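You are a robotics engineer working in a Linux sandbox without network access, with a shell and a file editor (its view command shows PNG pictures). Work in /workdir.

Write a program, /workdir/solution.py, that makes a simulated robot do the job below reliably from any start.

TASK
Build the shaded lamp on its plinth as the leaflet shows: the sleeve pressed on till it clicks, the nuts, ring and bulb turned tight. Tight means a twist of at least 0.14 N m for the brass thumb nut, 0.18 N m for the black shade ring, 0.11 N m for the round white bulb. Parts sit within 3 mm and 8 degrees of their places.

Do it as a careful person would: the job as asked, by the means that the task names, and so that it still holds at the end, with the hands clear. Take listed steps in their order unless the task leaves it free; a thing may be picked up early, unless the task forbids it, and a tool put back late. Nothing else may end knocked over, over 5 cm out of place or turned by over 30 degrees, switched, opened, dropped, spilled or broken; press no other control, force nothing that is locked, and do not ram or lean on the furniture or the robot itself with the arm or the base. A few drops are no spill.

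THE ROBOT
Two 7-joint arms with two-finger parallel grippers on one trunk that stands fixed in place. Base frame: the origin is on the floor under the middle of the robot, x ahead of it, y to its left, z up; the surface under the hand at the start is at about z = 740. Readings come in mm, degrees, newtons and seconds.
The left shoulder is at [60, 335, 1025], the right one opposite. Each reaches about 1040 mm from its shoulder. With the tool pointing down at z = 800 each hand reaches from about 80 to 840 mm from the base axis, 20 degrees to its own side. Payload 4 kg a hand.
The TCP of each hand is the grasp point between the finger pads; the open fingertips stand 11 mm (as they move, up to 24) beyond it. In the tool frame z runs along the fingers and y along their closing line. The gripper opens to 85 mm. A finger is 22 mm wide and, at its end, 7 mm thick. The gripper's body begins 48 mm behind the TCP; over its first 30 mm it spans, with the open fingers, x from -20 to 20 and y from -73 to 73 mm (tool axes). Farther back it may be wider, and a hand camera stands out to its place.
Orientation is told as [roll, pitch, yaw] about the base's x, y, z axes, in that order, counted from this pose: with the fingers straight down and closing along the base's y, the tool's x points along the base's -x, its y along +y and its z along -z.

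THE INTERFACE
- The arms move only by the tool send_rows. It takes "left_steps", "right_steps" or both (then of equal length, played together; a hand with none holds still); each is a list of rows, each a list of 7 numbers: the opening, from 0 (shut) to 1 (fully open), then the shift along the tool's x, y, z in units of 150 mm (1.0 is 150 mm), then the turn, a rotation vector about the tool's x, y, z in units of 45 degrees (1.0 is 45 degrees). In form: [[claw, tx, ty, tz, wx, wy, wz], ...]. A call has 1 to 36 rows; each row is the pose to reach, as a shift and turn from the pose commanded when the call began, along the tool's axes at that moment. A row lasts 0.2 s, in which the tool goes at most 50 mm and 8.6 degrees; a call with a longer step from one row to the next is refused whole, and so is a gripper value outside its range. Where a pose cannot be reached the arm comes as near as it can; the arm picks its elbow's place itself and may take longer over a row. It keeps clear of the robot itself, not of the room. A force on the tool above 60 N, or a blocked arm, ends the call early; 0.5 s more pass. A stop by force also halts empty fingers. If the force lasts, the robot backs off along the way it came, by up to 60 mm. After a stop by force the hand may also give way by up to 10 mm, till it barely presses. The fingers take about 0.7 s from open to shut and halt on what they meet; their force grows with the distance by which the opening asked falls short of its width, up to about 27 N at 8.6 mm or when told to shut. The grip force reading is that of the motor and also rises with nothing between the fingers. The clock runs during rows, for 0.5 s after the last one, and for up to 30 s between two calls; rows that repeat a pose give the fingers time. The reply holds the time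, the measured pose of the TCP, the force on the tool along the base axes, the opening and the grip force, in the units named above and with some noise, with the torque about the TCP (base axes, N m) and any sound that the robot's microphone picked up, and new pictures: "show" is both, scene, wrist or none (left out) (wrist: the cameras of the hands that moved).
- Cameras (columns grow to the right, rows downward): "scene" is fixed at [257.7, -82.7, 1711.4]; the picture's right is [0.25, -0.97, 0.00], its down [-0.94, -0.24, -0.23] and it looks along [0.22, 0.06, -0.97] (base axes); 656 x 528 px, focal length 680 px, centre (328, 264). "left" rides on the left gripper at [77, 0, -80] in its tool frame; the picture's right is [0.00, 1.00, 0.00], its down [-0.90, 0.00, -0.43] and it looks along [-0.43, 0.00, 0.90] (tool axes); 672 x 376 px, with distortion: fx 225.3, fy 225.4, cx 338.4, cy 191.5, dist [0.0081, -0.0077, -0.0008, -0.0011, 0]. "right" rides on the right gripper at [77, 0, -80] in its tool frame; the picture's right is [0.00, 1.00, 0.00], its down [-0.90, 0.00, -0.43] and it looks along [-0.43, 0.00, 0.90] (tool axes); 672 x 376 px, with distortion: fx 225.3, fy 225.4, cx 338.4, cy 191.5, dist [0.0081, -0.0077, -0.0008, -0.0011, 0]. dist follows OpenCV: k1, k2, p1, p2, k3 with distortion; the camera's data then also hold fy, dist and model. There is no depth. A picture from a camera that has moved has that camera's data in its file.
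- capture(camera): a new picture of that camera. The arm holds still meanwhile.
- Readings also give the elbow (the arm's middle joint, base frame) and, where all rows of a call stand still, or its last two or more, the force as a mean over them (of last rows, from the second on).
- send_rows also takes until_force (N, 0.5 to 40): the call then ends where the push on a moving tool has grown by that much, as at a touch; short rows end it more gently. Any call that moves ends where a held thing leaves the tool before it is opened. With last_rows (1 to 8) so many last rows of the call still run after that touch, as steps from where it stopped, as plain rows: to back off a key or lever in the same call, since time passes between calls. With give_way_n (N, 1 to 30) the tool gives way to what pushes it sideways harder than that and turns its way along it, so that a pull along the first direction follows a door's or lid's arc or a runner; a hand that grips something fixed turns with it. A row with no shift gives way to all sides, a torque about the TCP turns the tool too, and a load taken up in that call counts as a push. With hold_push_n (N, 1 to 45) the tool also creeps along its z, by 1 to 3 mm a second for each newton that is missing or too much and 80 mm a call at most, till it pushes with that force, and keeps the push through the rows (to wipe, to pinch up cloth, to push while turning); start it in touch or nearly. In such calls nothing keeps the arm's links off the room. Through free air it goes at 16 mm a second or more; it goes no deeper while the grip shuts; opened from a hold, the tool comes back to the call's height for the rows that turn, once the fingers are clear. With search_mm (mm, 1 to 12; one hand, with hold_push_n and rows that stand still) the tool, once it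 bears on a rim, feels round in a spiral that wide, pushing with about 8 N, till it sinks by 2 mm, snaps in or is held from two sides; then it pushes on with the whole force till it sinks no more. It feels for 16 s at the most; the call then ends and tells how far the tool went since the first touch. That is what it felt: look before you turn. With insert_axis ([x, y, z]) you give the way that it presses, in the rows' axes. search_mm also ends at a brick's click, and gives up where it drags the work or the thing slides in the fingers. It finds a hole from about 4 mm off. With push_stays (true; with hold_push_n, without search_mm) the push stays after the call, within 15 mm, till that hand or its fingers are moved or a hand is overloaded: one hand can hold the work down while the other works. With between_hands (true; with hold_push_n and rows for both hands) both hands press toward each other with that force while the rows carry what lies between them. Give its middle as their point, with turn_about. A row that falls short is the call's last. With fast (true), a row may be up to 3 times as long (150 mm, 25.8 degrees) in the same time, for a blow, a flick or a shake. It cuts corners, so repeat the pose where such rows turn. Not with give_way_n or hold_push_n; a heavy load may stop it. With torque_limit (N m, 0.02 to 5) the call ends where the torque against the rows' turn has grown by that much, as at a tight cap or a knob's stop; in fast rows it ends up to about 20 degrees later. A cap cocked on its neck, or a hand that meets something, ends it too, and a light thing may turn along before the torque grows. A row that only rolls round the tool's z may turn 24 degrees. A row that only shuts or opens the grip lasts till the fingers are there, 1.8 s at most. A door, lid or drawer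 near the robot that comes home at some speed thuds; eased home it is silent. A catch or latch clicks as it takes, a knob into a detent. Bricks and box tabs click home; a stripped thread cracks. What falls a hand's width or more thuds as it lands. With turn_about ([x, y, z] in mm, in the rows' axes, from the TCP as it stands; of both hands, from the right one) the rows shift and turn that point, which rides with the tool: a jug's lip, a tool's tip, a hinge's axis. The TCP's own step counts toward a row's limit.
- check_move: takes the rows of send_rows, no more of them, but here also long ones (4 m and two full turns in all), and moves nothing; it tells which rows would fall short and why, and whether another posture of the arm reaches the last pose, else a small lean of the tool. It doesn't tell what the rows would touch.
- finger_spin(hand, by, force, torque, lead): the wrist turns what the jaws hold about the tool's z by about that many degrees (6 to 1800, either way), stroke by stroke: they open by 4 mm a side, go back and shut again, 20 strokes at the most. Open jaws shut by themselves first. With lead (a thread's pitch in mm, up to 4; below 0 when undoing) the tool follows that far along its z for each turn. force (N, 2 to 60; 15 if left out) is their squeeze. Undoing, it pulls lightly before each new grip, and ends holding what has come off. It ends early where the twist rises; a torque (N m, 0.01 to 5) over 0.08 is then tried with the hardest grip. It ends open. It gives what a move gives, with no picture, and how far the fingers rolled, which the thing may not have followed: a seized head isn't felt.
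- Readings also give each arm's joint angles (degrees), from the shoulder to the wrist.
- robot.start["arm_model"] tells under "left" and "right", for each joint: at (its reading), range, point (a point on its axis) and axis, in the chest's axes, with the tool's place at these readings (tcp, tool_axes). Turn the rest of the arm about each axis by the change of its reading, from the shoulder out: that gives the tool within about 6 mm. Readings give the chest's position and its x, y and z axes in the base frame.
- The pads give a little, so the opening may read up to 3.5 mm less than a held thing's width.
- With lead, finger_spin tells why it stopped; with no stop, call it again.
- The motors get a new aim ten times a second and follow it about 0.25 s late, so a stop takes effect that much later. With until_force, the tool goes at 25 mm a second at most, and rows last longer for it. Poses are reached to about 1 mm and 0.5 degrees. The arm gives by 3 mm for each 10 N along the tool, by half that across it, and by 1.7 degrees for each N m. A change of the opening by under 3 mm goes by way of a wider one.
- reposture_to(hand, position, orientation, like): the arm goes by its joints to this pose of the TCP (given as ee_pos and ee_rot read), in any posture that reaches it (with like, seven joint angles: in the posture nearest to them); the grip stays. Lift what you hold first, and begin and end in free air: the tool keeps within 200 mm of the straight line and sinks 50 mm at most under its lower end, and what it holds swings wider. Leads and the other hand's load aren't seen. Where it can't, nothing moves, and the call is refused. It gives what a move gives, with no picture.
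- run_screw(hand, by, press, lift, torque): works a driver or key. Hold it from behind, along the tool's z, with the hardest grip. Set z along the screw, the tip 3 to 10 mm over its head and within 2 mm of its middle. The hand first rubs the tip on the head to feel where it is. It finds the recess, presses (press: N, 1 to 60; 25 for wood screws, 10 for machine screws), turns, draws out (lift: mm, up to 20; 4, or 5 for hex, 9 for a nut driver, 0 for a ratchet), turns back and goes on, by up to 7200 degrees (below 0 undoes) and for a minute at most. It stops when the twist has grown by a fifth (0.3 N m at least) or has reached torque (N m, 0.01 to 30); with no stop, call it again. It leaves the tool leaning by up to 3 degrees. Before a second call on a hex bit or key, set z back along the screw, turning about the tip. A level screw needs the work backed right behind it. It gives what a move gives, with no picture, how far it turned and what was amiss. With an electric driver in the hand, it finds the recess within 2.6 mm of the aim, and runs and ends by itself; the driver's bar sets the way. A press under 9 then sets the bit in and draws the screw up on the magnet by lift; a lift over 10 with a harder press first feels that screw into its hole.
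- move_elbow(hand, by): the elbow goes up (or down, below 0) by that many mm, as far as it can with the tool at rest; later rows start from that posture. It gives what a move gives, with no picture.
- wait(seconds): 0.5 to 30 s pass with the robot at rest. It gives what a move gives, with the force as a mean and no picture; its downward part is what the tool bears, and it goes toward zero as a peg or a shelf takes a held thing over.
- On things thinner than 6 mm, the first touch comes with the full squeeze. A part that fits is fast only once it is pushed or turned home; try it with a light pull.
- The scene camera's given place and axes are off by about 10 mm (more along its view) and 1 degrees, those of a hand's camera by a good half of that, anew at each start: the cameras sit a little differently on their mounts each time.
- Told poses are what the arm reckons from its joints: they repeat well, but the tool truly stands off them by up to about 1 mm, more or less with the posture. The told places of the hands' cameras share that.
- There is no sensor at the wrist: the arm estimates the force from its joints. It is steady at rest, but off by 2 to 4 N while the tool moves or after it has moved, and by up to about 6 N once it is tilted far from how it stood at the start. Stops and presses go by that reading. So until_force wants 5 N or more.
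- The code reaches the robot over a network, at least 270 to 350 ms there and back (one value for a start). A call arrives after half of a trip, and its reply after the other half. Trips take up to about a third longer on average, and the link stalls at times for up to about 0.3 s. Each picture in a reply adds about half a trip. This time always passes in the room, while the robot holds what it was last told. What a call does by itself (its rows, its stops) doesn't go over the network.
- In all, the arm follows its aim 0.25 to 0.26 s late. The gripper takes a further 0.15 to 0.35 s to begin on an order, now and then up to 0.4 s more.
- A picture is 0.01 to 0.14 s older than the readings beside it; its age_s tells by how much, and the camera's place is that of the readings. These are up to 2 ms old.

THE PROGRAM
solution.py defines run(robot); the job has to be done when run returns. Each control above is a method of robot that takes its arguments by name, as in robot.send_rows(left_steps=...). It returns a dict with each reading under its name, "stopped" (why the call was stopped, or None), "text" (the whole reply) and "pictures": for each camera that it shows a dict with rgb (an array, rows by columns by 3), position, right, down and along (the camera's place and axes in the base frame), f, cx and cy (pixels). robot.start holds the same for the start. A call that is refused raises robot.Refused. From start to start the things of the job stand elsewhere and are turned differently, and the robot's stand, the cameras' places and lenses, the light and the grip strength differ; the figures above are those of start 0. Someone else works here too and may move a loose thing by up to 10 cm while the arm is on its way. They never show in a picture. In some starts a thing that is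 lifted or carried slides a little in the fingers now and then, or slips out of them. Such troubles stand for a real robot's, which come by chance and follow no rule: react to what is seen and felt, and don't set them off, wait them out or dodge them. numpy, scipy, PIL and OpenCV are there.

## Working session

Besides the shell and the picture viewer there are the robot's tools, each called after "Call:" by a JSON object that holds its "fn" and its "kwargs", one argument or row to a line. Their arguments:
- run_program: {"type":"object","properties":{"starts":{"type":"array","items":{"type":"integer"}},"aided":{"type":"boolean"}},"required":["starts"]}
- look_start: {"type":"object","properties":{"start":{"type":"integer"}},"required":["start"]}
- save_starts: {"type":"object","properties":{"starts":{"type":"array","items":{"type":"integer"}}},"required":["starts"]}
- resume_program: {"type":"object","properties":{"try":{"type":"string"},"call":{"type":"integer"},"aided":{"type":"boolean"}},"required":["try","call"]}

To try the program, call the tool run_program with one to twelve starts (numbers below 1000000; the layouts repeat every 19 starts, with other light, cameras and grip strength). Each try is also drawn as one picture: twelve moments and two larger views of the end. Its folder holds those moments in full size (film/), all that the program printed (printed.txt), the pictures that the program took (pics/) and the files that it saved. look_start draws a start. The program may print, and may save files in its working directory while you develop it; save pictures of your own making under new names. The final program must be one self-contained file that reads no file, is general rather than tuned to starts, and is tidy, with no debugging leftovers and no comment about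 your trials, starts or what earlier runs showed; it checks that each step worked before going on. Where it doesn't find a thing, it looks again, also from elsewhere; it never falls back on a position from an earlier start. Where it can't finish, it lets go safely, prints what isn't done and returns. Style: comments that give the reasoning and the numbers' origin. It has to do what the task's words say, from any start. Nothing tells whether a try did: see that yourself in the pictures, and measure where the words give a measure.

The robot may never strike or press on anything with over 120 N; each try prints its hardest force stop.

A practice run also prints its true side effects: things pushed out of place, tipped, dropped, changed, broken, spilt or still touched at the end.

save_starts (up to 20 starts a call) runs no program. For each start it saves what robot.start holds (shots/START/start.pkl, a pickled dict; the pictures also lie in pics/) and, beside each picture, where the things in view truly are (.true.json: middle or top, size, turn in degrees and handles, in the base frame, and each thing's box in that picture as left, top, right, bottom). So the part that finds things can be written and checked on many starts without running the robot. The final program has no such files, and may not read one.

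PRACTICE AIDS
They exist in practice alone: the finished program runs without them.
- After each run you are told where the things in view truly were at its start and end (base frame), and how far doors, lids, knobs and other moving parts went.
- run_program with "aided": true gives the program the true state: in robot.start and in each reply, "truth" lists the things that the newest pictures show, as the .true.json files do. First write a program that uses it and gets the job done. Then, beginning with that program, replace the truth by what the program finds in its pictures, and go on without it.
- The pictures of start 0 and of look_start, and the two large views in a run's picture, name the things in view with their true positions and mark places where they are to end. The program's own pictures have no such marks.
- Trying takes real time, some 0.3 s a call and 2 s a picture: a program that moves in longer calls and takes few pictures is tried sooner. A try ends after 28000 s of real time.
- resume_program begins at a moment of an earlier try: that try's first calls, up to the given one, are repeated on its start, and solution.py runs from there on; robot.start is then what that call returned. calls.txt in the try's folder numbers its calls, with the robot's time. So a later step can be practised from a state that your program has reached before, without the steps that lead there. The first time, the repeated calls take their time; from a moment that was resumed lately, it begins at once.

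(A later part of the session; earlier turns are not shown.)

```bash
cd /workdir && cat dev/src/a_geo.py dev/src/b_shapes.py
```

```text
import itertools
import math
import re
from dataclasses import dataclass
from functools import lru_cache

import cv2
import numpy as np
from scipy.optimize import least_squares
from scipy.spatial.transform import Rotation

# ---------------------------------------------------------------- geometry

UP = np.array([0.0, 0.0, 1.0])
TOOL_DOWN = np.diag([-1.0, 1.0, -1.0])      # the tool's axes at roll = pitch = yaw = 0


def unit(v):
    return v / (np.linalg.norm(v, axis=-1, keepdims=True) + 1e-9)


def turn(axis, degrees):
    return Rotation.from_rotvec(np.asarray(axis, float) * degrees, degrees=True).as_matrix()


def angle(a, b):
    return math.degrees(math.acos(np.clip(unit(a) @ unit(b), -1, 1)))


def swing(a, b):
    """The shortest rotation that takes direction a to direction b."""
    axis = np.cross(a, b)
    if np.linalg.norm(axis) < 1e-6:
        axis = np.cross(a, [0.6, 0.8, 0.0])
    return turn(unit(axis), angle(a, b))


def wrap(degrees):
    return (degrees + 180) % 360 - 180


def evenly(weights, count):
    """So many indices, spread in proportion to the weights."""
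    total = np.cumsum(weights)
    return np.searchsorted(total, (np.arange(count) + 0.5) / count * total[-1])


def tool_axes(roll=0.0, pitch=0.0, yaw=0.0):
    return Rotation.from_euler('xyz', [roll, pitch, yaw], degrees=True).as_matrix() @ TOOL_DOWN


class Pose:
    """A frame: origin p and axes R (as columns). Calling it maps points out of the frame."""

    def __init__(self, p=(0, 0, 0), R=np.eye(3)):
        self.p, self.R = np.array(p, float), np.array(R, float)

    def __call__(self, points):
        return np.asarray(points, float) @ self.R.T + self.p

    def __matmul__(self, other):
        return Pose(self(other.p), self.R @ other.R)

    def inverse(self):
        return Pose(-self.p @ self.R, self.R.T)

    def shifted(self, by):
        return Pose(self.p + by, self.R)

    def spun(self, degrees):
        """Turned about its own z."""
        return Pose(self.p, self.R @ turn(UP, degrees))

    def gap(self, other):
        """How far another pose is from this one: mm and degrees."""
        cos = (np.trace(self.R.T @ other.R) - 1) / 2
        return np.linalg.norm(other.p - self.p), math.degrees(math.acos(np.clip(cos, -1, 1)))

    @property
    def axis(self):
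        return self.R[:, 2]

    @property
    def tilt(self):
        return angle(self.axis, UP)


# ---------------------------------------------------------------- the gripper

def fingertip(width):
    """How far the tips stand beyond the TCP: 11 mm open, 24 mm shut, on a link 56.8 mm long."""
    return math.sqrt(56.8 ** 2 - (width / 2 - 5.46) ** 2) - 32.04


def hand_slabs(width):
    """The hand as convex slabs in the tool frame, those that its camera sees first. Each is an
    outline of (y, z) corners, drawn out from one x to another."""
    gap, tip = width / 2, fingertip(width)
    pad = [(gap, tip), (gap + 7.5, tip), (gap + 12, tip - 16), (gap + 14, tip - 38), (gap, tip - 38)]
    links = [(gap, tip - 38), (gap + 14, tip - 38), (gap + 31, tip - 50),
             (61 + 0.14 * width, -63 - 0.28 * width), (38, -92), (8, -78)]
    slabs = [(-half, half, np.array(corners) * [side, 1]) for half, corners in ((11, pad), (19, links)) for side in (1, -1)]
    for x0, x1, y, z0, z1 in ((-20, 20, 38, -92, -62),          # palm
                              (-42, 42, 42, -150, -85),         # motor
                              (-48, 48, 48, -330, -150),        # wrist
                              (0, 85, 52, -175, -125),          # the wing on the wrist
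                              (20, 100, 20, -110, -68)):        # camera
        slabs.append((x0, x1, np.array([(-y, z0), (y, z0), (y, z1), (-y, z1)])))
    return [np.array([np.c_[np.full(len(corners), x), corners] for x in (x0, x1)]) for x0, x1, corners in slabs]


@lru_cache(64)
def hand_points(width):
    """Points on the two pads, 4 mm apart, and on the rest of the hand, 12 mm apart."""
    points = []
    for k, (low, high) in enumerate(hand_slabs(width)):
        spacing = 4 if k < 2 else 12
        edge = np.vstack([np.linspace(a, b, 2 + int(np.linalg.norm(b - a) / spacing))[1:]
                          for a, b in zip(low, np.roll(low, -1, 0))])
        face = np.vstack([low.mean(0) + (edge[::2] - low.mean(0)) * share for share in (0.33, 0.67)])
        shifts = np.linspace(0, high[0] - low[0], 2 + int((high - low)[0, 0] / spacing))
        points.append(np.vstack([*(edge + shifts[:, None]), face, face + shifts[-1]]))
    return np.vstack(points[:2]), np.vstack(points[2:])


# ---------------------------------------------------------------- shapes

class Piece:
    """A profile of (radius, height) corners swept round an upright axis, or round a core
    rectangle of the given half sizes. Corners marked with a third entry show as edges."""

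    CELL = 0.25     # mm, the grid of the inside test

    def __init__(self, profile, core=(0, 0), at=(0, 0), ball=None):
        self.corners = np.array([c[:2] for c in profile], float)
        self.core, self.at, self.ball = np.array(core, float), np.array([*at, 0.0]), ball
        self.low = self.corners.min(0) - 1
        grid = np.zeros(((self.corners.max(0) + 2 - self.low) / self.CELL).astype(int)[::-1], np.uint8)
        polygon = self.corners.copy()
        polygon[polygon[:, 0] == 0, 0] = -1     # reach over the axis, which the erosion must spare
        cv2.fillPoly(grid, [np.round((polygon - self.low) / self.CELL).astype(np.int32)], 1)
        self.grid = cv2.erode(grid, np.ones((5, 5), np.uint8))
        rings = [self.ring(*c[:2], 2.0) for c in profile if len(c) > 2]
        self.rim = np.vstack([p for p, _ in rings])
        self.rim_way = np.vstack([np.cross(UP, out) for _, out in rings])
        self.rim_weight = np.hstack([np.full(len(p), c[2]) for (p, _), c in
                                     zip(rings, [c for c in profile if len(c) > 2])])
        self.walk = []      # (radius, height, unit step along the profile), every 2 mm
        for a, b in zip(self.corners, np.roll(self.corners, -1, 0)):
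            n = max(1, round(np.linalg.norm(b - a) / 2))
            self.walk += [(*(a + (b - a) * (k + 0.5) / n), *unit(b - a)) for k in range(n) if a[0] or b[0]]
        self.walk = np.array(self.walk)

    def ring(self, radius, height, spacing):
        """Points of one level line, with their outward directions."""
        n = max(3, round(radius * math.pi / 2 / spacing))
        points, outs = [], []
        for k in range(4):
            a = (k + (np.arange(n) + 0.5) / n) * math.pi / 2
            out = np.c_[np.cos(a), np.sin(a)]
            corner = np.sign(out[0]) * self.core
            side = np.round([math.cos((k + 1) * math.pi / 2), math.sin((k + 1) * math.pi / 2)])
            way = np.array([-side[1], side[0]])
            run = np.arange(spacing / 2, 2 * abs(way @ self.core), spacing)[:, None]
            points += [corner + radius * out, corner + radius * side + run * way]
            outs += [out, np.tile(side, (len(run), 1))]
        points, outs = np.vstack(points), np.vstack(outs)
        return np.c_[points, np.full(len(points), height)] + self.at, np.c_[outs, np.zeros(len(outs))]

    def skin(self, spacing):
        rings = [self.ring(r, h, spacing)[0] for r, h, _, _ in self.walk[::max(1, round(spacing / 2))]]
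        x, y = np.meshgrid(*[np.arange(-half, half, spacing) for half in self.core])
        return np.vstack(rings + [np.c_[x.ravel(), y.ravel(), np.full(x.size, self.corners[:, 1].max())] + self.at])

    def inside(self, points):
        q = points - self.at
        r = np.hypot(np.maximum(abs(q[..., 0]) - self.core[0], 0), np.maximum(abs(q[..., 1]) - self.core[1], 0))
        column = ((r - self.low[0]) / self.CELL + 0.5).astype(int).clip(0, self.grid.shape[1] - 1)
        row = ((q[..., 2] - self.low[1]) / self.CELL + 0.5).astype(int).clip(0, self.grid.shape[0] - 1)
        return self.grid[row, column] > 0

    def outline(self, eye):
        """Rows of (point, direction, weight) on the edges, and on the limbs as seen from eye."""
        rows = [np.c_[self.rim, self.rim_way, self.rim_weight]]
        if not self.core.any():
            e = eye - self.at
            r, h, dr, dh = self.walk.T
            # Where the line of sight grazes a cone: its normal (dh, -dr) is square to that line.
            cos = (dh * r + dr * (e[2] - h)) / (dh * math.hypot(e[0], e[1]) + 1e-9)
            on = (abs(cos) < 0.95) & (dh > 0.3)
            if self.ball:
                on &= h < self.ball[2]
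            for sign in (1, -1):
                a = math.atan2(e[1], e[0]) + sign * np.arccos(cos[on])
                out = np.c_[np.cos(a), np.sin(a), np.zeros(len(a))]
                rows.append(np.c_[out * r[on, None] + np.outer(h[on], UP) + self.at,
                                  out * dr[on, None] + np.outer(dh[on], UP), np.ones(len(a))])
        if self.ball:
            radius, height, neck = self.ball
            sight = eye - height * UP
            lift = radius / np.linalg.norm(sight)
            a = np.linspace(0, 2 * math.pi, round(math.pi * radius), endpoint=False)
            out = np.c_[np.cos(a), np.sin(a), 0 * a] @ swing(UP, sight).T
            points = height * UP + radius * (lift * unit(sight) + math.sqrt(1 - lift ** 2) * out)
            rows.append(np.c_[points, np.cross(unit(sight), out), np.ones(len(a))][points[:, 2] > neck])
        return np.vstack(rows)


class Shape:
    """A thing made of pieces. Its origin is the middle of its underside."""

    def __init__(self, *pieces):
        self.pieces = pieces
        self.round = not any(p.core.any() for p in pieces)
        self.height = max(p.corners[:, 1].max() for p in pieces)
        self.middle = (pieces[0].ball[1] if pieces[0].ball else self.height / 2) * UP
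        self.radius = max(p.corners[:, 0].max() + p.core.max() for p in pieces)
        self.skin = np.vstack([p.skin(2.5 if self.radius < 65 else 5) for p in pieces])
        self.rims = np.vstack([p.ring(r, h, 6)[0] for p in pieces for r, h in p.corners])
        self.size = np.linalg.norm(self.rims - self.middle, axis=1).max()
        self.sketches = None

    def in_sight(self, points, eye):
        reach = np.arange(1.0, min(2 * self.size + 20, 90), 1.5)
        path = points[:, None] + unit(eye - points)[:, None] * reach[:, None]
        return ~np.any([p.inside(path).any(1) for p in self.pieces], 0)

    def outline(self, eye):
        rows = np.vstack([p.outline(eye) for p in self.pieces])
        return rows[self.in_sight(rows[:, :3], eye)]

    def sketch(self, degrees):
        """Outline rows, and 24 points on the thing followed by 24 just beside it, as seen from
        +x so many degrees off the axis. They are tabled, so that many poses are tried at once."""
        if self.sketches is None:
            lines, dots = [], []
            for a in range(0, 181, 4) if self.round else [0]:
                axes = turn([0, 1, 0], a)
                eye = self.middle + 200 * axes[:, 2]
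                rows, skin = self.outline(eye), self.skin[self.in_sight(self.skin, eye)]
                lines.append(rows[evenly(rows[:, 6], 48)])
                hull = cv2.convexHull(np.float32((self.skin - self.middle) @ axes[:, :2]))[:, 0]
                sides = np.roll(hull, -1, 0) - hull
                border = (hull + sides * np.linspace(0, 0.9, 10)[:, None, None]).swapaxes(0, 1).reshape(-1, 2)
                border = border[evenly(np.repeat(np.linalg.norm(sides, axis=1), 10), 24)]
                dots.append(np.r_[skin[evenly(np.ones(len(skin)), 24)],
                                  self.middle + (border + 4 * unit(border)) @ axes[:, :2].T])
            self.sketches = np.float32(lines), np.float32(dots)
        row = np.minimum(np.round(degrees / 4).astype(int), len(self.sketches[0]) - 1)
        return self.sketches[0][row], self.sketches[1][row]


# The kit, in mm, as measured in the hand cameras' pictures. A corner's third entry says how
# much its edge counts: faint and crowded edges less, small sharp holes more.
TABLE = 740         # as the task states it
TRIES = 8           # of each step
STUD = 45           # from the plinth's middle, along its length
PLINTH_BACK = 50    # its middle from the board's, towards the leaflet
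BULB_BLOCK = (-67, -215, 0)     # a wooden block with a hole, in the board's frame
PLINTH = Shape(Piece([(0, 0), (8, 0), (8, 19, 1), (5, 22, 0.5), (0, 22)], core=(62, 42)),
               *[Piece([(0, 22), (2.4, 22), (2.4, 35, 1), (0, 35)], at=(x, 0)) for x in (-STUD, STUD)])
BOARD = Shape(Piece([(0, 0), (8, 0), (8, 12, 1), (3.4, 12, 1), (0, 12)], core=(117, 260)))
HOLDER = Shape(Piece([(0, 0), (11.8, 0.5, 0.7), (12, 5.8, 1), (0, 6)], core=(46, 10)),
               Piece([(15, 6, 0.7), (19.1, 5.8, 0.5), (19.5, 14, 0.5), (14.9, 14, 1)]),
               *[Piece([(2.9, 0), (4, 0), (4, 6), (2.9, 6, 3)], at=(x, 0)) for x in (-STUD, STUD)])
NUT = Shape(Piece([(2.5, 0, 2), (6.1, 0, 1), (6.1, 3.6, 0.5), (10.8, 3.6, 1), (10.9, 11.7, 1), (2.5, 12, 2)]))
INSERT = Shape(Piece([(0, 0), (13.9, 0, 1), (14, 15.8, 1), (11.7, 16.6, 0.7), (8.4, 16.6, 1), (3.9, 16.6),
                      (3.9, 17.4, 1), (0, 18)]))
SLEEVE = Shape(Piece([(14.5, 0.4, 0.5), (19.5, 0, 1), (19.5, 13.5), (24.9, 13.5, 1), (25, 16.8, 1), (19.5, 17),
                      (19.5, 39.7, 1), (14.6, 39.8, 1)]))
SHADE = Shape(Piece([(20.8, 0), (36.5, 0), (60, 19.8), (58.8, 20.9, 1), (36, 1.2), (20.8, 1.1, 2)]))
RING = Shape(Piece([(20.4, 0.5, 1), (27.6, 0.2, 1), (27.6, 12.7, 1), (20.4, 12.8, 1)]))
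BULB = Shape(Piece([(0, 0), (5, 0), (12.9, 5.5, 1), (13.1, 24.5, 1), (14, 30), (17, 40), (20.4, 46.5), (22.5, 56),
                    (19.5, 67.2), (11.2, 75.5), (0, 78.5)], ball=(22.5, 56, 44)))


@dataclass
class Thread:
    pitch: float
    turns: float            # from its start to its seat
    tight: float            # N m, as the task asks
    light: float            # N, the grip that runs it down
    firm: float             # N, a grip that slips at about twice the twist asked (friction 0.6)

    @property
    def length(self):
        return self.pitch * self.turns


@dataclass(eq=False)
class Part:
    name: str
    shape: Shape
    colour: str
    seat: tuple             # its origin when it is home, in the plinth's frame
    entry: float            # how far above that it first meets what it goes on
    grip: tuple             # height of the grasp on its axis, width there, how far the tips pass it
    thread: Thread = None
    pose: Pose = None       # None while it is not known
    placed: bool = False    # it has been put on the lamp
    left: float = 0         # of its thread, reckoned from the turns made since
    tight: bool = False
    home: bool = False      # it was seen to be on its seat
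    misses: tuple = ()      # the tool's poses and openings at which it could not be grasped


def kit():
    """The parts in the leaflet's order."""
    return [Part('holder', HOLDER, 'white', (0, 0, 22), 13, (4, 44, 2.5)),
            *[Part('thumb nut', NUT, 'brass', (x, 0, 28), 7, (8, 21.8, 3.5), Thread(0.8, 6, 0.14, 10, 19)) for x in (-STUD, STUD)],
            Part('insert', INSERT, 'beige', (0, 0, 28), 8, (14, 28, 4)),
            Part('sleeve', SLEEVE, 'black', (0, 0, 36), 10, (31, 39, 8)),
            Part('shade', SHADE, 'white', (0, 0, 53.5), 22.5, (16.2, 3, 6.6)),
            Part('shade ring', RING, 'black', (0, 0, 54.6), 21.4, (9, 55.4, 3), Thread(2.6, 3, 0.18, 4.5, 10)),
            Part('bulb', BULB, 'white', (0, 0, 46.6), 29.4, (56, 44.4, 12), Thread(3.6, 2.5, 0.11, 2.6, 9.5))]
```

```bash
cd /workdir && cat dev/src/c_view.py dev/src/d_find.py
```

```text
# ---------------------------------------------------------------- pictures

# Colours as ranges of redness, goldness and lightness: logarithms of ratios to the green mat
# in the same camera, which takes out that camera's cast and gain.
COLOURS = {'mat': ((-0.4, 0.08), (-0.1, 0.25), (-0.8, 0.4)),
           'wood': ((0.36, 0.8), (-0.15, 0.1), (-0.9, 0.0)),
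           'brass': ((0.05, 0.9), (0.18, 2), (-2, 1.5)),
           'beige': ((0.15, 0.48), (-0.13, 2), (-0.8, 1.3)),
           'black': ((-0.1, 0.6), (-0.4, 0.1), (-5, -0.4)),
           'white': ((0.03, 0.5), (-0.35, 0.02), (0.15, 3))}


def lookup(image, uv, how=cv2.INTER_LINEAR):
    """The image's values at a two-dimensional array of points."""
    return cv2.remap(image, np.float32(uv), None, how)


class View:
    """One picture, freed of its distortion, with the place it was taken from."""

    CELL = 4        # pixels, the grid of the map of what blocks the sight

    def __init__(self, picture, mount=np.zeros(6)):
        self.f = np.array([picture['f'], picture.get('fy', picture['f'])])
        self.centre = np.array([picture['cx'], picture['cy']])
        self.K = np.array([[self.f[0], 0, self.centre[0]], [0, self.f[1], self.centre[1]], [0, 0, 1]])
        self.size = picture['rgb'].shape[1::-1]
        source, _ = cv2.initUndistortRectifyMap(self.K, np.array(picture.get('dist', np.zeros(5)), float),
                                                None, self.K, self.size, cv2.CV_32FC2)
        self.rgb = cv2.remap(np.ascontiguousarray(picture['rgb']), source, None, cv2.INTER_CUBIC,
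                             borderMode=cv2.BORDER_REPLICATE)
        axes = np.array([picture['right'], picture['down'], picture['along']], float).T
        self.told = Pose(picture['position'], Rotation.from_matrix(axes).as_matrix())
        self.remount(mount)
        self.free = np.full((self.size[1] // self.CELL, self.size[0] // self.CELL), 1e4, np.float32)
        self.free[[0, -1]] = self.free[:, [0, -1]] = 0
        self.mat, self.maps = None, {}

    def remount(self, mount):
        """Corrects the told place by a shift and a turn in the camera's own axes."""
        self.pose = self.told @ Pose(mount[:3], turn(mount[3:], 1))

    def project(self, points):
        q = np.float32(points - self.pose.p) @ np.float32(self.K @ self.pose.R.T).T
        depth = np.maximum(q[..., 2], 1)
        return q[..., :2] / depth[..., None], depth

    def rays(self, uv):
        """Directions in the camera's axes, of depth 1."""
        return np.concatenate([(uv - self.centre) / self.f, np.ones_like(uv[..., :1])], -1)

    def block(self, corners):
        """Notes that the sight ends at the convex body with these corners."""
        uv, depth = self.project(corners)
        shadow = np.zeros(self.free.shape, np.uint8)
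        cv2.fillConvexPoly(shadow, cv2.convexHull(np.int32(uv[depth > 5] / self.CELL)), 1)
        shadow = cv2.dilate(shadow, np.ones((3, 3), np.uint8)) > 0
        self.free[shadow] = np.minimum(self.free[shadow], np.median(depth) - 10)

    def cell(self, uv):
        index = (uv / self.CELL).astype(int)
        return index[..., 1].clip(0, self.free.shape[0] - 1), index[..., 0].clip(0, self.free.shape[1] - 1)

    def sees(self, uv, depth):
        return (depth > 20) & (depth < self.free[self.cell(uv)])

    def colour(self, name):
        """How well each pixel agrees with one of COLOURS, from 0 to 255."""
        if name not in self.maps:
            r, g, b = np.moveaxis(np.log((cv2.GaussianBlur(np.float32(self.rgb), None, 0.8) + 6) / (self.mat + 6)), 2, 0)
            agreement = 255.0
            for value, (low, high), soft in zip((r - g, g - b - 0.55 * (r - g), (r + g + b) / 3),
                                                COLOURS[name], (0.1, 0.1, 0.3)):
                agreement = agreement * np.clip(np.minimum(value - low, high - value) / soft + 0.5, 0, 1)
            self.maps[name] = np.uint8(agreement)
        return self.maps[name]

    def rough_edges(self, uv, normal):
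        """Like the second measure of edges(), but on a blurred picture, and quick."""
        if 'edges' not in self.maps:
            soft = cv2.GaussianBlur(np.float32(self.rgb), None, 1.2)
            gx, gy = (cv2.Sobel(soft, -1, dx, 1 - dx, scale=0.125) for dx in (1, 0))
            xx, yy, xy = (gx * gx).sum(2), (gy * gy).sum(2), (gx * gy).sum(2)
            doubled = np.dstack([xx - yy, 2 * xy]) / (xx + yy + (2.5 + 0.01 * soft.sum(2)) ** 2)[..., None]
            self.maps['edges'] = np.int16(1000 * doubled)
        m, x, y = lookup(self.maps['edges'], uv), normal[..., 0], normal[..., 1]
        return (m[..., 0] * (x * x - y * y) + m[..., 1] * 2 * x * y) / 1000

    def edges(self, uv, normal):
        """By how much the colour changes faster across an edge than along it: as it is, and
        scaled to level off at 1 for clear edges, whatever their contrast."""
        if 'fine' not in self.maps:
            self.maps['fine'] = cv2.GaussianBlur(np.int16(self.rgb) * 16, None, 0.6)
        a, b, c, d = (np.float32(lookup(self.maps['fine'], uv + 0.5 * way, cv2.INTER_CUBIC)) / 16
                      for way in (normal, -normal, normal[..., ::-1] * [1, -1], normal[..., ::-1] * [-1, 1]))
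        across, along = ((a - b) ** 2).sum(-1), ((c - d) ** 2).sum(-1)
        faint = 3.2 + 0.013 * c.sum(-1)     # the grain, which grows with the brightness
        return across - along, (across - along) / (across + along + faint ** 2)

    def across(self, points, ways):
        """Where edge points fall in the picture, whether they are in sight, and the edge's normal."""
        uv, depth = self.project(points)
        along = unit(self.project(points + 0.5 * ways)[0] - uv)
        return uv, self.sees(uv, depth), np.stack([-along[..., 1], along[..., 0]], -1)


def calibrate(views):
    """The camera's error on its mount: the one that makes the rays to each spot, seen in two of
    the pictures, meet. Returns it and those spots, or None if too few were matched."""
    sift = cv2.SIFT_create(contrastThreshold=0.012, enable_precise_upscale=True)
    spots = []
    for view in views:
        keys, marks = sift.detectAndCompute(cv2.cvtColor(view.rgb, cv2.COLOR_RGB2GRAY), None)
        uv = np.array([k.pt for k in keys])
        use = (np.array([k.size for k in keys]) < 10) & view.sees(uv, 150)
        spots.append((unit(view.rays(uv[use])), np.sqrt(marks / marks.sum(1, keepdims=True))[use]))
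    pairs, rays = [], []
    for i, a in enumerate(views):
        for j, b in enumerate(views[:i]):
            alike = spots[i][1] @ spots[j][1].T
            best, top = alike.argmax(1), np.sort(alike, 1)[:, -2:]
            sure = (alike.argmax(0)[best] == np.arange(len(best))) & (1 - top[:, 1] < 0.64 * (1 - top[:, 0]))
            ra, rb = spots[i][0][sure], spots[j][0][best[sure]]
            wa, wb, base = ra @ a.told.R.T, rb @ b.told.R.T, b.told.p - a.told.p
            square = np.cross(wa, wb)
            size = (square ** 2).sum(1) + 1e-9
            ta, tb = ((np.cross(base, w) * square).sum(1) / size for w in (wb, wa))
            near = (abs(square @ base) < 25 * np.sqrt(size)) & (np.minimum(ta, tb) > 120) & (np.maximum(ta, tb) < 700)
            pairs += [(i, j)] * near.sum()
            rays.append(np.stack([ra[near], rb[near]], 1))
    if len(pairs) < 150:
        return None
    pairs, rays = np.array(pairs), np.vstack(rays)

    def sights(mount):
        for view in views:
            view.remount(mount)
        axes, places = np.array([v.pose.R for v in views]), np.array([v.pose.p for v in views])
        return *np.einsum('npij,npj->pni', axes[pairs], rays), places[pairs[:, 0]], places[pairs[:, 1]]

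    def misses(mount):
        wa, wb, a, b = sights(mount)
        spread = (np.cross(b - a, wa) ** 2 + np.cross(b - a, wb) ** 2).sum(1)
        return (np.cross(wa, wb) * (b - a)).sum(1) / np.sqrt(spread) * views[0].f[0]

    mount = np.zeros(6)
    for pixels in (3, 1, 0.4):
        mount = least_squares(misses, mount, loss='cauchy', f_scale=pixels).x
    wa, wb, a, b = sights(mount)
    square = np.cross(wa, wb)
    size = (square ** 2).sum(1) + 1e-9
    points = a + wa * ((np.cross(b - a, wb) * square).sum(1) / size)[:, None]
    return mount, points[(abs(misses(mount)) < 0.7) & (size > 0.15 ** 2)]


# ---------------------------------------------------------------- fitting a shape to pictures

def visible_outline(shape, pose, view, covers):
    """The rows of the shape's outline that are hidden neither by itself nor by the covers."""
    rows = shape.outline(pose.inverse()(view.pose.p))
    for cover in covers:
        into = cover.pose.inverse()
        points, eye = (into @ pose)(rows[:, :3]), into(view.pose.p)
        off = np.linalg.norm(np.cross(cover.shape.middle - points, unit(eye - points)), axis=1)
        doubtful = np.flatnonzero(off < cover.shape.size)
        rows = np.delete(rows, doubtful[~cover.shape.in_sight(points[doubtful], eye)], 0)
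    return rows


def fit(shape, pose, views, shift=(5, 5, 5), twist=(10, 10, 10), reach=4.0, covers=(), axes=np.eye(3)):
    """Moves the shape until its outline lies on the pictures' edges. shift (mm) and twist
    (degrees) say how far off the given pose may be, along and about these axes; reach is
    how far, in pixels, edges are first looked for. Returns the pose, the share of the outline
    that lies on an edge, and how much outline was in sight (about 1 for each 2 mm)."""
    both = np.kron(np.eye(2), axes)
    stiffness = both / np.r_[shift, np.radians(twist)] ** 2 @ both.T
    moved, share, amount = np.zeros(6), 0.0, 0.0
    for pixels in [reach, reach] + list(np.geomspace(reach, 1.5, 4)) + [1.5]:
        steps = np.arange(-math.ceil(2 * pixels) - 1, math.ceil(2 * pixels) + 2) / 2
        middle = pose(shape.middle)
        H, g, share, amount = stiffness.copy(), -stiffness @ moved, 0.0, 0.0
        for view in views:
            rows = visible_outline(shape, pose, view, covers)
            points = pose(rows[:, :3])
            uv, seen, normal = view.across(points, rows[:, 3:6] @ pose.R.T)
            if seen.sum() < 5:
                continue
            points, uv, normal, weight = points[seen], uv[seen], normal[seen], rows[seen, 6]
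            raw, clear = view.edges(uv[:, None] + normal[:, None] * steps[:, None], normal[:, None])
            raw = np.sqrt(np.maximum(raw, 0))
            before, here, after = raw[:, :-2], raw[:, 1:-1], raw[:, 2:]
            appeal = ((here >= before) & (here > after)) * here ** 0.5 * np.exp(-(steps[1:-1] / pixels) ** 2)
            pick = np.arange(len(uv)), appeal.argmax(1)
            bend = np.minimum(before[pick] - 2 * here[pick] + after[pick], -1e-6)
            off = steps[1:-1][pick[1]] + np.clip(0.25 * (before[pick] - after[pick]) / bend, -0.25, 0.25)
            trust = weight * (appeal[pick] > 0) * np.maximum(clear[:, 1:-1][pick], 0)
            share += trust @ np.exp(-(off / 0.9) ** 2)
            amount += weight.sum()
            # Pixels across the edge for each mm that a point moves. Neighbouring points err
            # together, so each counts as good to 1 pixel only.
            q = (points - view.pose.p) @ view.pose.R
            slope = normal * view.f / q[:, 2:]
            slope = np.c_[slope, -(slope * q[:, :2]).sum(1) / q[:, 2]] @ view.pose.R.T
            J = np.c_[slope, np.cross(points - middle, slope)]
            trust /= 1 + (off / (0.4 * pixels)) ** 2
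            H += (J.T * trust) @ J
            g += (J.T * trust) @ off
        step = np.linalg.solve(H, g)
        moved += step
        R = Rotation.from_rotvec(step[3:]).as_matrix() @ pose.R
        pose = Pose(middle + step[:3] - R @ shape.middle, R)
    return pose, share / max(amount, 1), amount


def best_fit(shape, pose, offsets, *how):
    """The best of several fits, for a pose that may be off by more than its edges are apart."""
    return max((fit(shape, pose.shifted(offset), *how) for offset in offsets), key=lambda f: f[1])


# ---------------------------------------------------------------- the bench

def sheet_of_points(xs, ys, z):
    x, y = np.meshgrid(xs, ys, indexing='ij')
    return np.dstack([x, y, np.zeros(x.shape) + z])


def colour_map(views, name, points):
    """The share of the pictures that show that colour at each point; 0 where none sees it."""
    total, weights = 0, 1e-3
    for view in views:
        uv, depth = view.project(points)
        weight = view.sees(uv, depth) * (250 / np.maximum(depth, 200)) ** 2
        total, weights = total + weight * lookup(view.colour(name), uv) / 255, weights + weight
    return np.float32(total / weights)


def mat_colour(views):
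    """The mat is the one large green thing: about a tenth of a picture from above the bench."""
    pixels = np.vstack([cv2.resize(v.rgb, None, fx=0.25, fy=0.25, interpolation=cv2.INTER_AREA).reshape(-1, 3)
                        for v in views]).astype(np.float32)
    green = np.log(pixels + 30) @ [-0.5, 1, -0.5]
    return np.median(pixels[green > np.percentile(green, 93)], 0)


def find_board(views, table):
    """The board's pose to a few mm: a green oblong with the brown plinth behind its middle.
    Its x points to the back. Returns None if there is no such thing."""
    cell = 4
    points = sheet_of_points(np.arange(-100, 1200, cell), np.arange(-750, 750, cell), table + BOARD.height)
    mat, wood = colour_map(views, 'mat', points), colour_map(views, 'wood', points)
    patch, best = sheet_of_points(*[np.arange(-80, 81) * cell] * 2, 0), (0.6, None)
    for yaw in np.arange(-75, 76, 1.5):
        u, v, _ = np.moveaxis(patch @ turn(UP, yaw), 2, 0)
        beyond = np.maximum(abs(u) - 121, abs(v) - 264)
        plinth = (abs(u - PLINTH_BACK) < 50) & (abs(v) < 70)
        inner, border, margin = (beyond < 0) & ~plinth, (beyond > -20) & (beyond < 0), (beyond > 0) & (beyond < 20)
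        green = 0.5 * inner / inner.sum() + 0.5 * border / border.sum() - margin / margin.sum()
        score = cv2.filter2D(mat, -1, np.float32(green)) + cv2.filter2D(wood, -1, np.float32(0.5 * plinth / plinth.sum()))
        top = np.unravel_index(score.argmax(), score.shape)
        if score[top] > best[0]:
            best = score[top], Pose([*points[top][:2], table], turn(UP, yaw))
    return best[1]


class Bench:
    """The board with what is fixed on and round it, as maps of heights in the board's frame."""

    CELL, CORNER, CELLS = 1.5, np.array([-330.0, -600.0]), (540, 800)

    def __init__(self, board, spots):
        """spots are points seen in the room; those on the leaflet tell where its foot stands."""
        self.board = board
        u, v = np.indices(self.CELLS) * self.CELL + self.CORNER[:, None, None]
        self.ground = np.float32(BOARD.height * ((abs(u) < 125) & (abs(v) < 268)))
        self.ground[(abs(u - PLINTH_BACK) < 62) & (abs(v) < 34)] = 23       # the plinth's four blocks
        self.ground[(abs(u - PLINTH_BACK) < 24) & (abs(v) < 83)] = 23
        block = (abs(u - BULB_BLOCK[0]) < 24) & (abs(v - BULB_BLOCK[1]) < 24)
        self.ground[block & (np.hypot(u - BULB_BLOCK[0], v - BULB_BLOCK[1]) > 17)] = 35

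        lean = math.tan(math.radians(36))       # of the leaflets, which are 265 mm high
        x, y, z = board.inverse()(spots).T
        on = (x > 130) & (x - lean * z > 110) & (x - lean * z < 260) & (abs(y) < 200) & (z > 20) & (z < 260)
        foot = np.array([140.0, 0.0])           # if it is not made out: close behind the board
        if on.sum() > 30:
            foot = least_squares(lambda f: (x - lean * z - f[0] - f[1] * y)[on], [np.median((x - lean * z)[on]), 0],
                                 loss='cauchy', f_scale=3).x
        self.foot = foot
        self.elsewhere = (u > foot[0] + foot[1] * v + 8) | (v < -305)       # drawings, and another kit
        neighbour = v < -287
        self.barred = np.float32(np.maximum.reduce([
            self.ground, np.clip((u + 4 - np.where(neighbour, 112, foot[0] + foot[1] * v)) / lean, 0, 270),
            35 * block, 13 * (neighbour & (u > -127)), 48 * ((v < -305) & (u > -127))]))    # the next board and its things

    def cell(self, points):
        local = (points - self.board.p) @ self.board.R
        index = np.rint((local[..., :2] - self.CORNER) / self.CELL).astype(int)
        return index[..., 0].clip(0, self.CELLS[0] - 1), index[..., 1].clip(0, self.CELLS[1] - 1)

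    def relief(self, things, margin, wary=True):
        """A function that tells how far points are above the bench with these things on it.
        All is taken as wider (or narrower) by the margin, and, if wary, as high as it may be."""
        tops = np.zeros(self.CELLS, np.float32)
        for thing in things:
            points = thing.pose(thing.shape.skin)
            np.maximum.at(tops, self.cell(points), points[:, 2] - self.board.p[2])
        heights = cv2.morphologyEx(tops, cv2.MORPH_CLOSE, np.ones((5, 5), np.uint8))
        disc = cv2.getStructuringElement(cv2.MORPH_ELLIPSE, [2 * round(abs(margin) / self.CELL) + 1] * 2)
        heights = (cv2.dilate if margin > 0 else cv2.erode)(np.maximum(heights, self.barred if wary else self.ground), disc)
        return lambda points: points[..., 2] - self.board.p[2] - heights[self.cell(points)]

    def support(self, things):
        """A function that tells how far sets of points would fall till they rest. A map of heights
        has no overhangs, so up to 30 % of them may pass a thing by, as under the sleeve's flange."""
        firm, loose = (self.relief(some, -1.5, False) for some in ([t for t in things if t.shape in (PLINTH, HOLDER)], things))
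        return lambda points: np.minimum(firm(points).min(-1), np.percentile(loose(points), 30, axis=-1))


# ---------------------------------------------------------------- finding a part

def likeness(part, middles, axes, views):
    """For many poses at once (the shape's middles and axes): how well its outline lies on
    edges, and by how much its colour stands out. Returns a score of both, and how much of that
    colour shows on it and beside it."""
    shape, sums = part.shape, np.zeros((4, len(middles)))
    for view in views:
        uv, depth = view.project(middles)
        near = np.flatnonzero(view.sees(uv, depth) & (depth < 400))
        if not len(near):
            continue
        R, sight = axes[near], unit(view.pose.p - middles[near])
        z = R[:, :, 2]
        if shape.round:
            y = unit(np.cross(z, sight))
            R = np.stack([np.cross(y, z), y, z], 2)
        rows, dots = shape.sketch(np.degrees(np.arccos((z * sight).sum(1))))
        back, origins = np.float32(R.swapaxes(1, 2)), np.float32(middles[near] - z * shape.middle[2])[:, None]
        uv, seen, normal = view.across(rows[..., :3] @ back + origins, rows[..., 3:6] @ back)
        shown = lookup(view.colour(part.colour), view.project(dots @ back + origins)[0]) / 255
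        weight = seen.mean(1) ** 2 * (250 / np.maximum(depth[near], 200)) ** 2
        edge = (view.rough_edges(uv, normal) * seen).sum(1) / (seen.sum(1) + 1)
        sums[:, near] += weight * np.array([np.ones(len(near)), edge, shown[:, :24].mean(1), shown[:, 24:].mean(1)])
    edge, inside, beside = sums[1:] / (sums[0] + 0.3)
    return edge + 0.5 * inside - 0.6 * beside, inside, beside


def candidates(part, views, bench, others, places, was):
    """The likeliest poses of a part that lies somewhere among the places (a sheet of points).
    Poses are sown where its colour shows, let down onto the bench, and bred: the best of each
    patch and of each way up go on, with ever smaller random changes."""
    shape, rng, fall = part.shape, np.random.default_rng(0), bench.support(others)
    places = places - fall(places[..., None, :])[..., None] * UP
    chance = np.maximum(*[colour_map(views, part.colour, places + height * UP)
                          for height in (0.72 * shape.height, min(shape.radius, shape.height / 2))])
    chance = cv2.blur(chance, [int(shape.radius / 2) | 1] * 2)
    lookalikes = [(o.pose(o.shape.middle), min(o.shape.radius, 22) + 6) for o in others if o.colour == part.colour and not o.home]
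    lookalikes.append((bench.board(BULB_BLOCK), 0 if shape is BULB else 30))

    def taken(points):
        return bench.elsewhere[bench.cell(points)] | np.any(
            [np.linalg.norm((points - at)[..., :2], axis=-1) < radius for at, radius in lookalikes], 0)

    count = 2400 if part.colour == 'white' else 1200    # the table is white too
    where = places.reshape(-1, 3)[evenly((chance ** 2 * ~taken(places)).ravel() + 1e-9, count)]
    where[:, 2] = 0     # x, y and the height of the gap under it
    tilts = rng.choice([0, 0, 0, 0, 20, 45, 70, 90, 105, 180] if shape.round and shape is not SHADE else [0, 0, 0, 12, 25, 35], count)
    axes = Rotation.from_euler('zyz', np.c_[rng.uniform(0, 360, count), tilts, rng.uniform(0, 360, count)], degrees=True)
    if was:
        where[::8] = was(shape.middle) * [1, 1, 0] + rng.normal(size=(count // 8, 3)) * [3, 3, 0]
        axes[::16] = Rotation.from_matrix([was.R] * (count // 16))
    rims = np.float32(shape.rims[evenly(np.ones(len(shape.rims)), 80)] - shape.middle)
    kept = np.zeros((0, 16))    # score, where, middle, axes
    for size, keep in zip(np.geomspace(1, 0.12, 12), (90, 70, 50, 40, 30, 24, 18, 14, 12, 10, 8, 8)):
        R = axes.as_matrix()
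        middles = where * [1, 1, 0]
        middles[:, 2] = where[:, 2] - fall(middles[:, None] + rims @ R.swapaxes(1, 2))
        score = likeness(part, middles, R, views)[0] - 0.004 * where[:, 2] - taken(middles)
        kept = np.vstack([kept, np.c_[score, where, middles, R.reshape(-1, 9)]])
        kept = kept[np.argsort(-kept[:, 0])]
        ways = kept[:, 9::3] if shape.round else kept[:, 7::3]
        chosen, left = [], np.ones(len(kept), bool)
        while left.any() and len(chosen) < keep:
            chosen.append(left.argmax())
            apart = np.linalg.norm(kept[:, 4:7] - kept[chosen[-1], 4:7], axis=1)
            left &= (apart > 0.6 * shape.radius) | (ways @ ways[chosen[-1]] < 0.8)
        kept = kept[chosen]
        children = kept[np.arange(max(6 * len(kept), 250)) % len(kept)]
        noise = rng.normal(size=(len(children), 6)) * size * rng.choice([0.3, 1], (len(children), 1))
        where = children[:, 1:4] + noise[:, :3] * [*[2 + 0.15 * shape.radius] * 2, 2]
        where[:, 2] = np.maximum(where[:, 2], 0)
        axes = (Rotation.from_rotvec(noise[:, 3:] * ([25, 25, 25] if shape.radius < 30 else [8, 8, 20]), degrees=True)
                * Rotation.from_matrix(children[:, 7:].reshape(-1, 3, 3)))
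    return [Pose(row[4:7] - row[9::3] * shape.middle[2], row[7:].reshape(3, 3)) for row in kept]


def locate(part, views, bench, others, places, was=None):
    """The part's pose if it shows among the places or where it was, else None."""
    shape, fall, found = part.shape, bench.support(others), []
    poses = candidates(part, views, bench, others, places, was)
    for pose in poses[:3]:      # most things stand square, and the small ones look alike from both ends
        for axis in (UP, -UP, -pose.axis) if shape in (NUT, INSERT) else [UP]:
            R = swing(pose.axis, axis) @ pose.R
            other = Pose(pose(shape.middle) - R @ shape.middle, R)
            poses.append(other.shifted(-fall(other(shape.rims)) * UP))
    for pose in poses:
        middle = pose(shape.middle)
        if any(np.linalg.norm(middle - o.pose(o.shape.middle)) < 0.75 * min(o.shape.radius, 20) + 4 for o in others):
            continue    # that is the other thing
        near = sorted((v for v in views if v.sees(*v.project(middle))), key=lambda v: np.linalg.norm(v.pose.p - middle))[:6]
        covers = [o for o in others if o.shape is not PLINTH]
        pose, share, amount = fit(shape, pose, near, (3, 3, 1), reach=3, covers=covers)
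        score, inside, beside = np.ravel(likeness(part, pose(shape.middle)[None], pose.R[None], views))
        # Either way up, a nut or the insert looks much alike. The true way rests on what is
        # under it (tried a little to each side, for the board's edge) and explains more lines.
        gap = min(abs(fall(pose(shape.rims) + [x, y, 0])) for x in (-2, 0, 2) for y in (-2, 0, 2))
        merit = share + 0.25 * score + 0.15 * inside - 0.45 * beside - 0.03 * min(gap, 5)
        if len(near) > 1 and inside > 0.3 and merit > 0.54:
            found.append((merit + 0.1 * math.log(amount / len(near)) - 0.0002 * pose.tilt, pose, near, covers))
    if not found:
        return None
    _, pose, near, covers = max(found, key=lambda f: f[0])
    pose = fit(shape, pose, near, (3, 3, 2), reach=3, covers=covers)[0]
    axis = -pose.axis if shape is RING and pose.tilt > 90 else pose.axis
    plumb = UP * np.sign(axis[2])
    flat = np.ptp(bench.relief(others, 1.5, False)(pose(shape.rims) * [1, 1, 0])) < 1
    if angle(axis, plumb) < (25 if flat or shape is BULB else 5):       # it can only be standing square
        R = bench.board.R * [plumb[2], 1, plumb[2]] if shape.round else swing(axis, plumb) @ pose.R
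        pose = Pose(pose(shape.middle) - R @ shape.middle, R)
        return fit(shape, pose, near, (2, 2, 2), (0.01, 0.01, 0.01 if shape.round else 2), 2, covers)[0]
    if shape.round:     # choose its y level, so that a hand can close along it
        level = unit(np.cross(UP, axis) + 0.03 * bench.board.R[:, 1])
        R = np.c_[np.cross(level, axis), level, axis]
        return Pose(pose(shape.middle) - axis * shape.middle[2], Rotation.from_matrix(R).as_matrix())
    return pose
```

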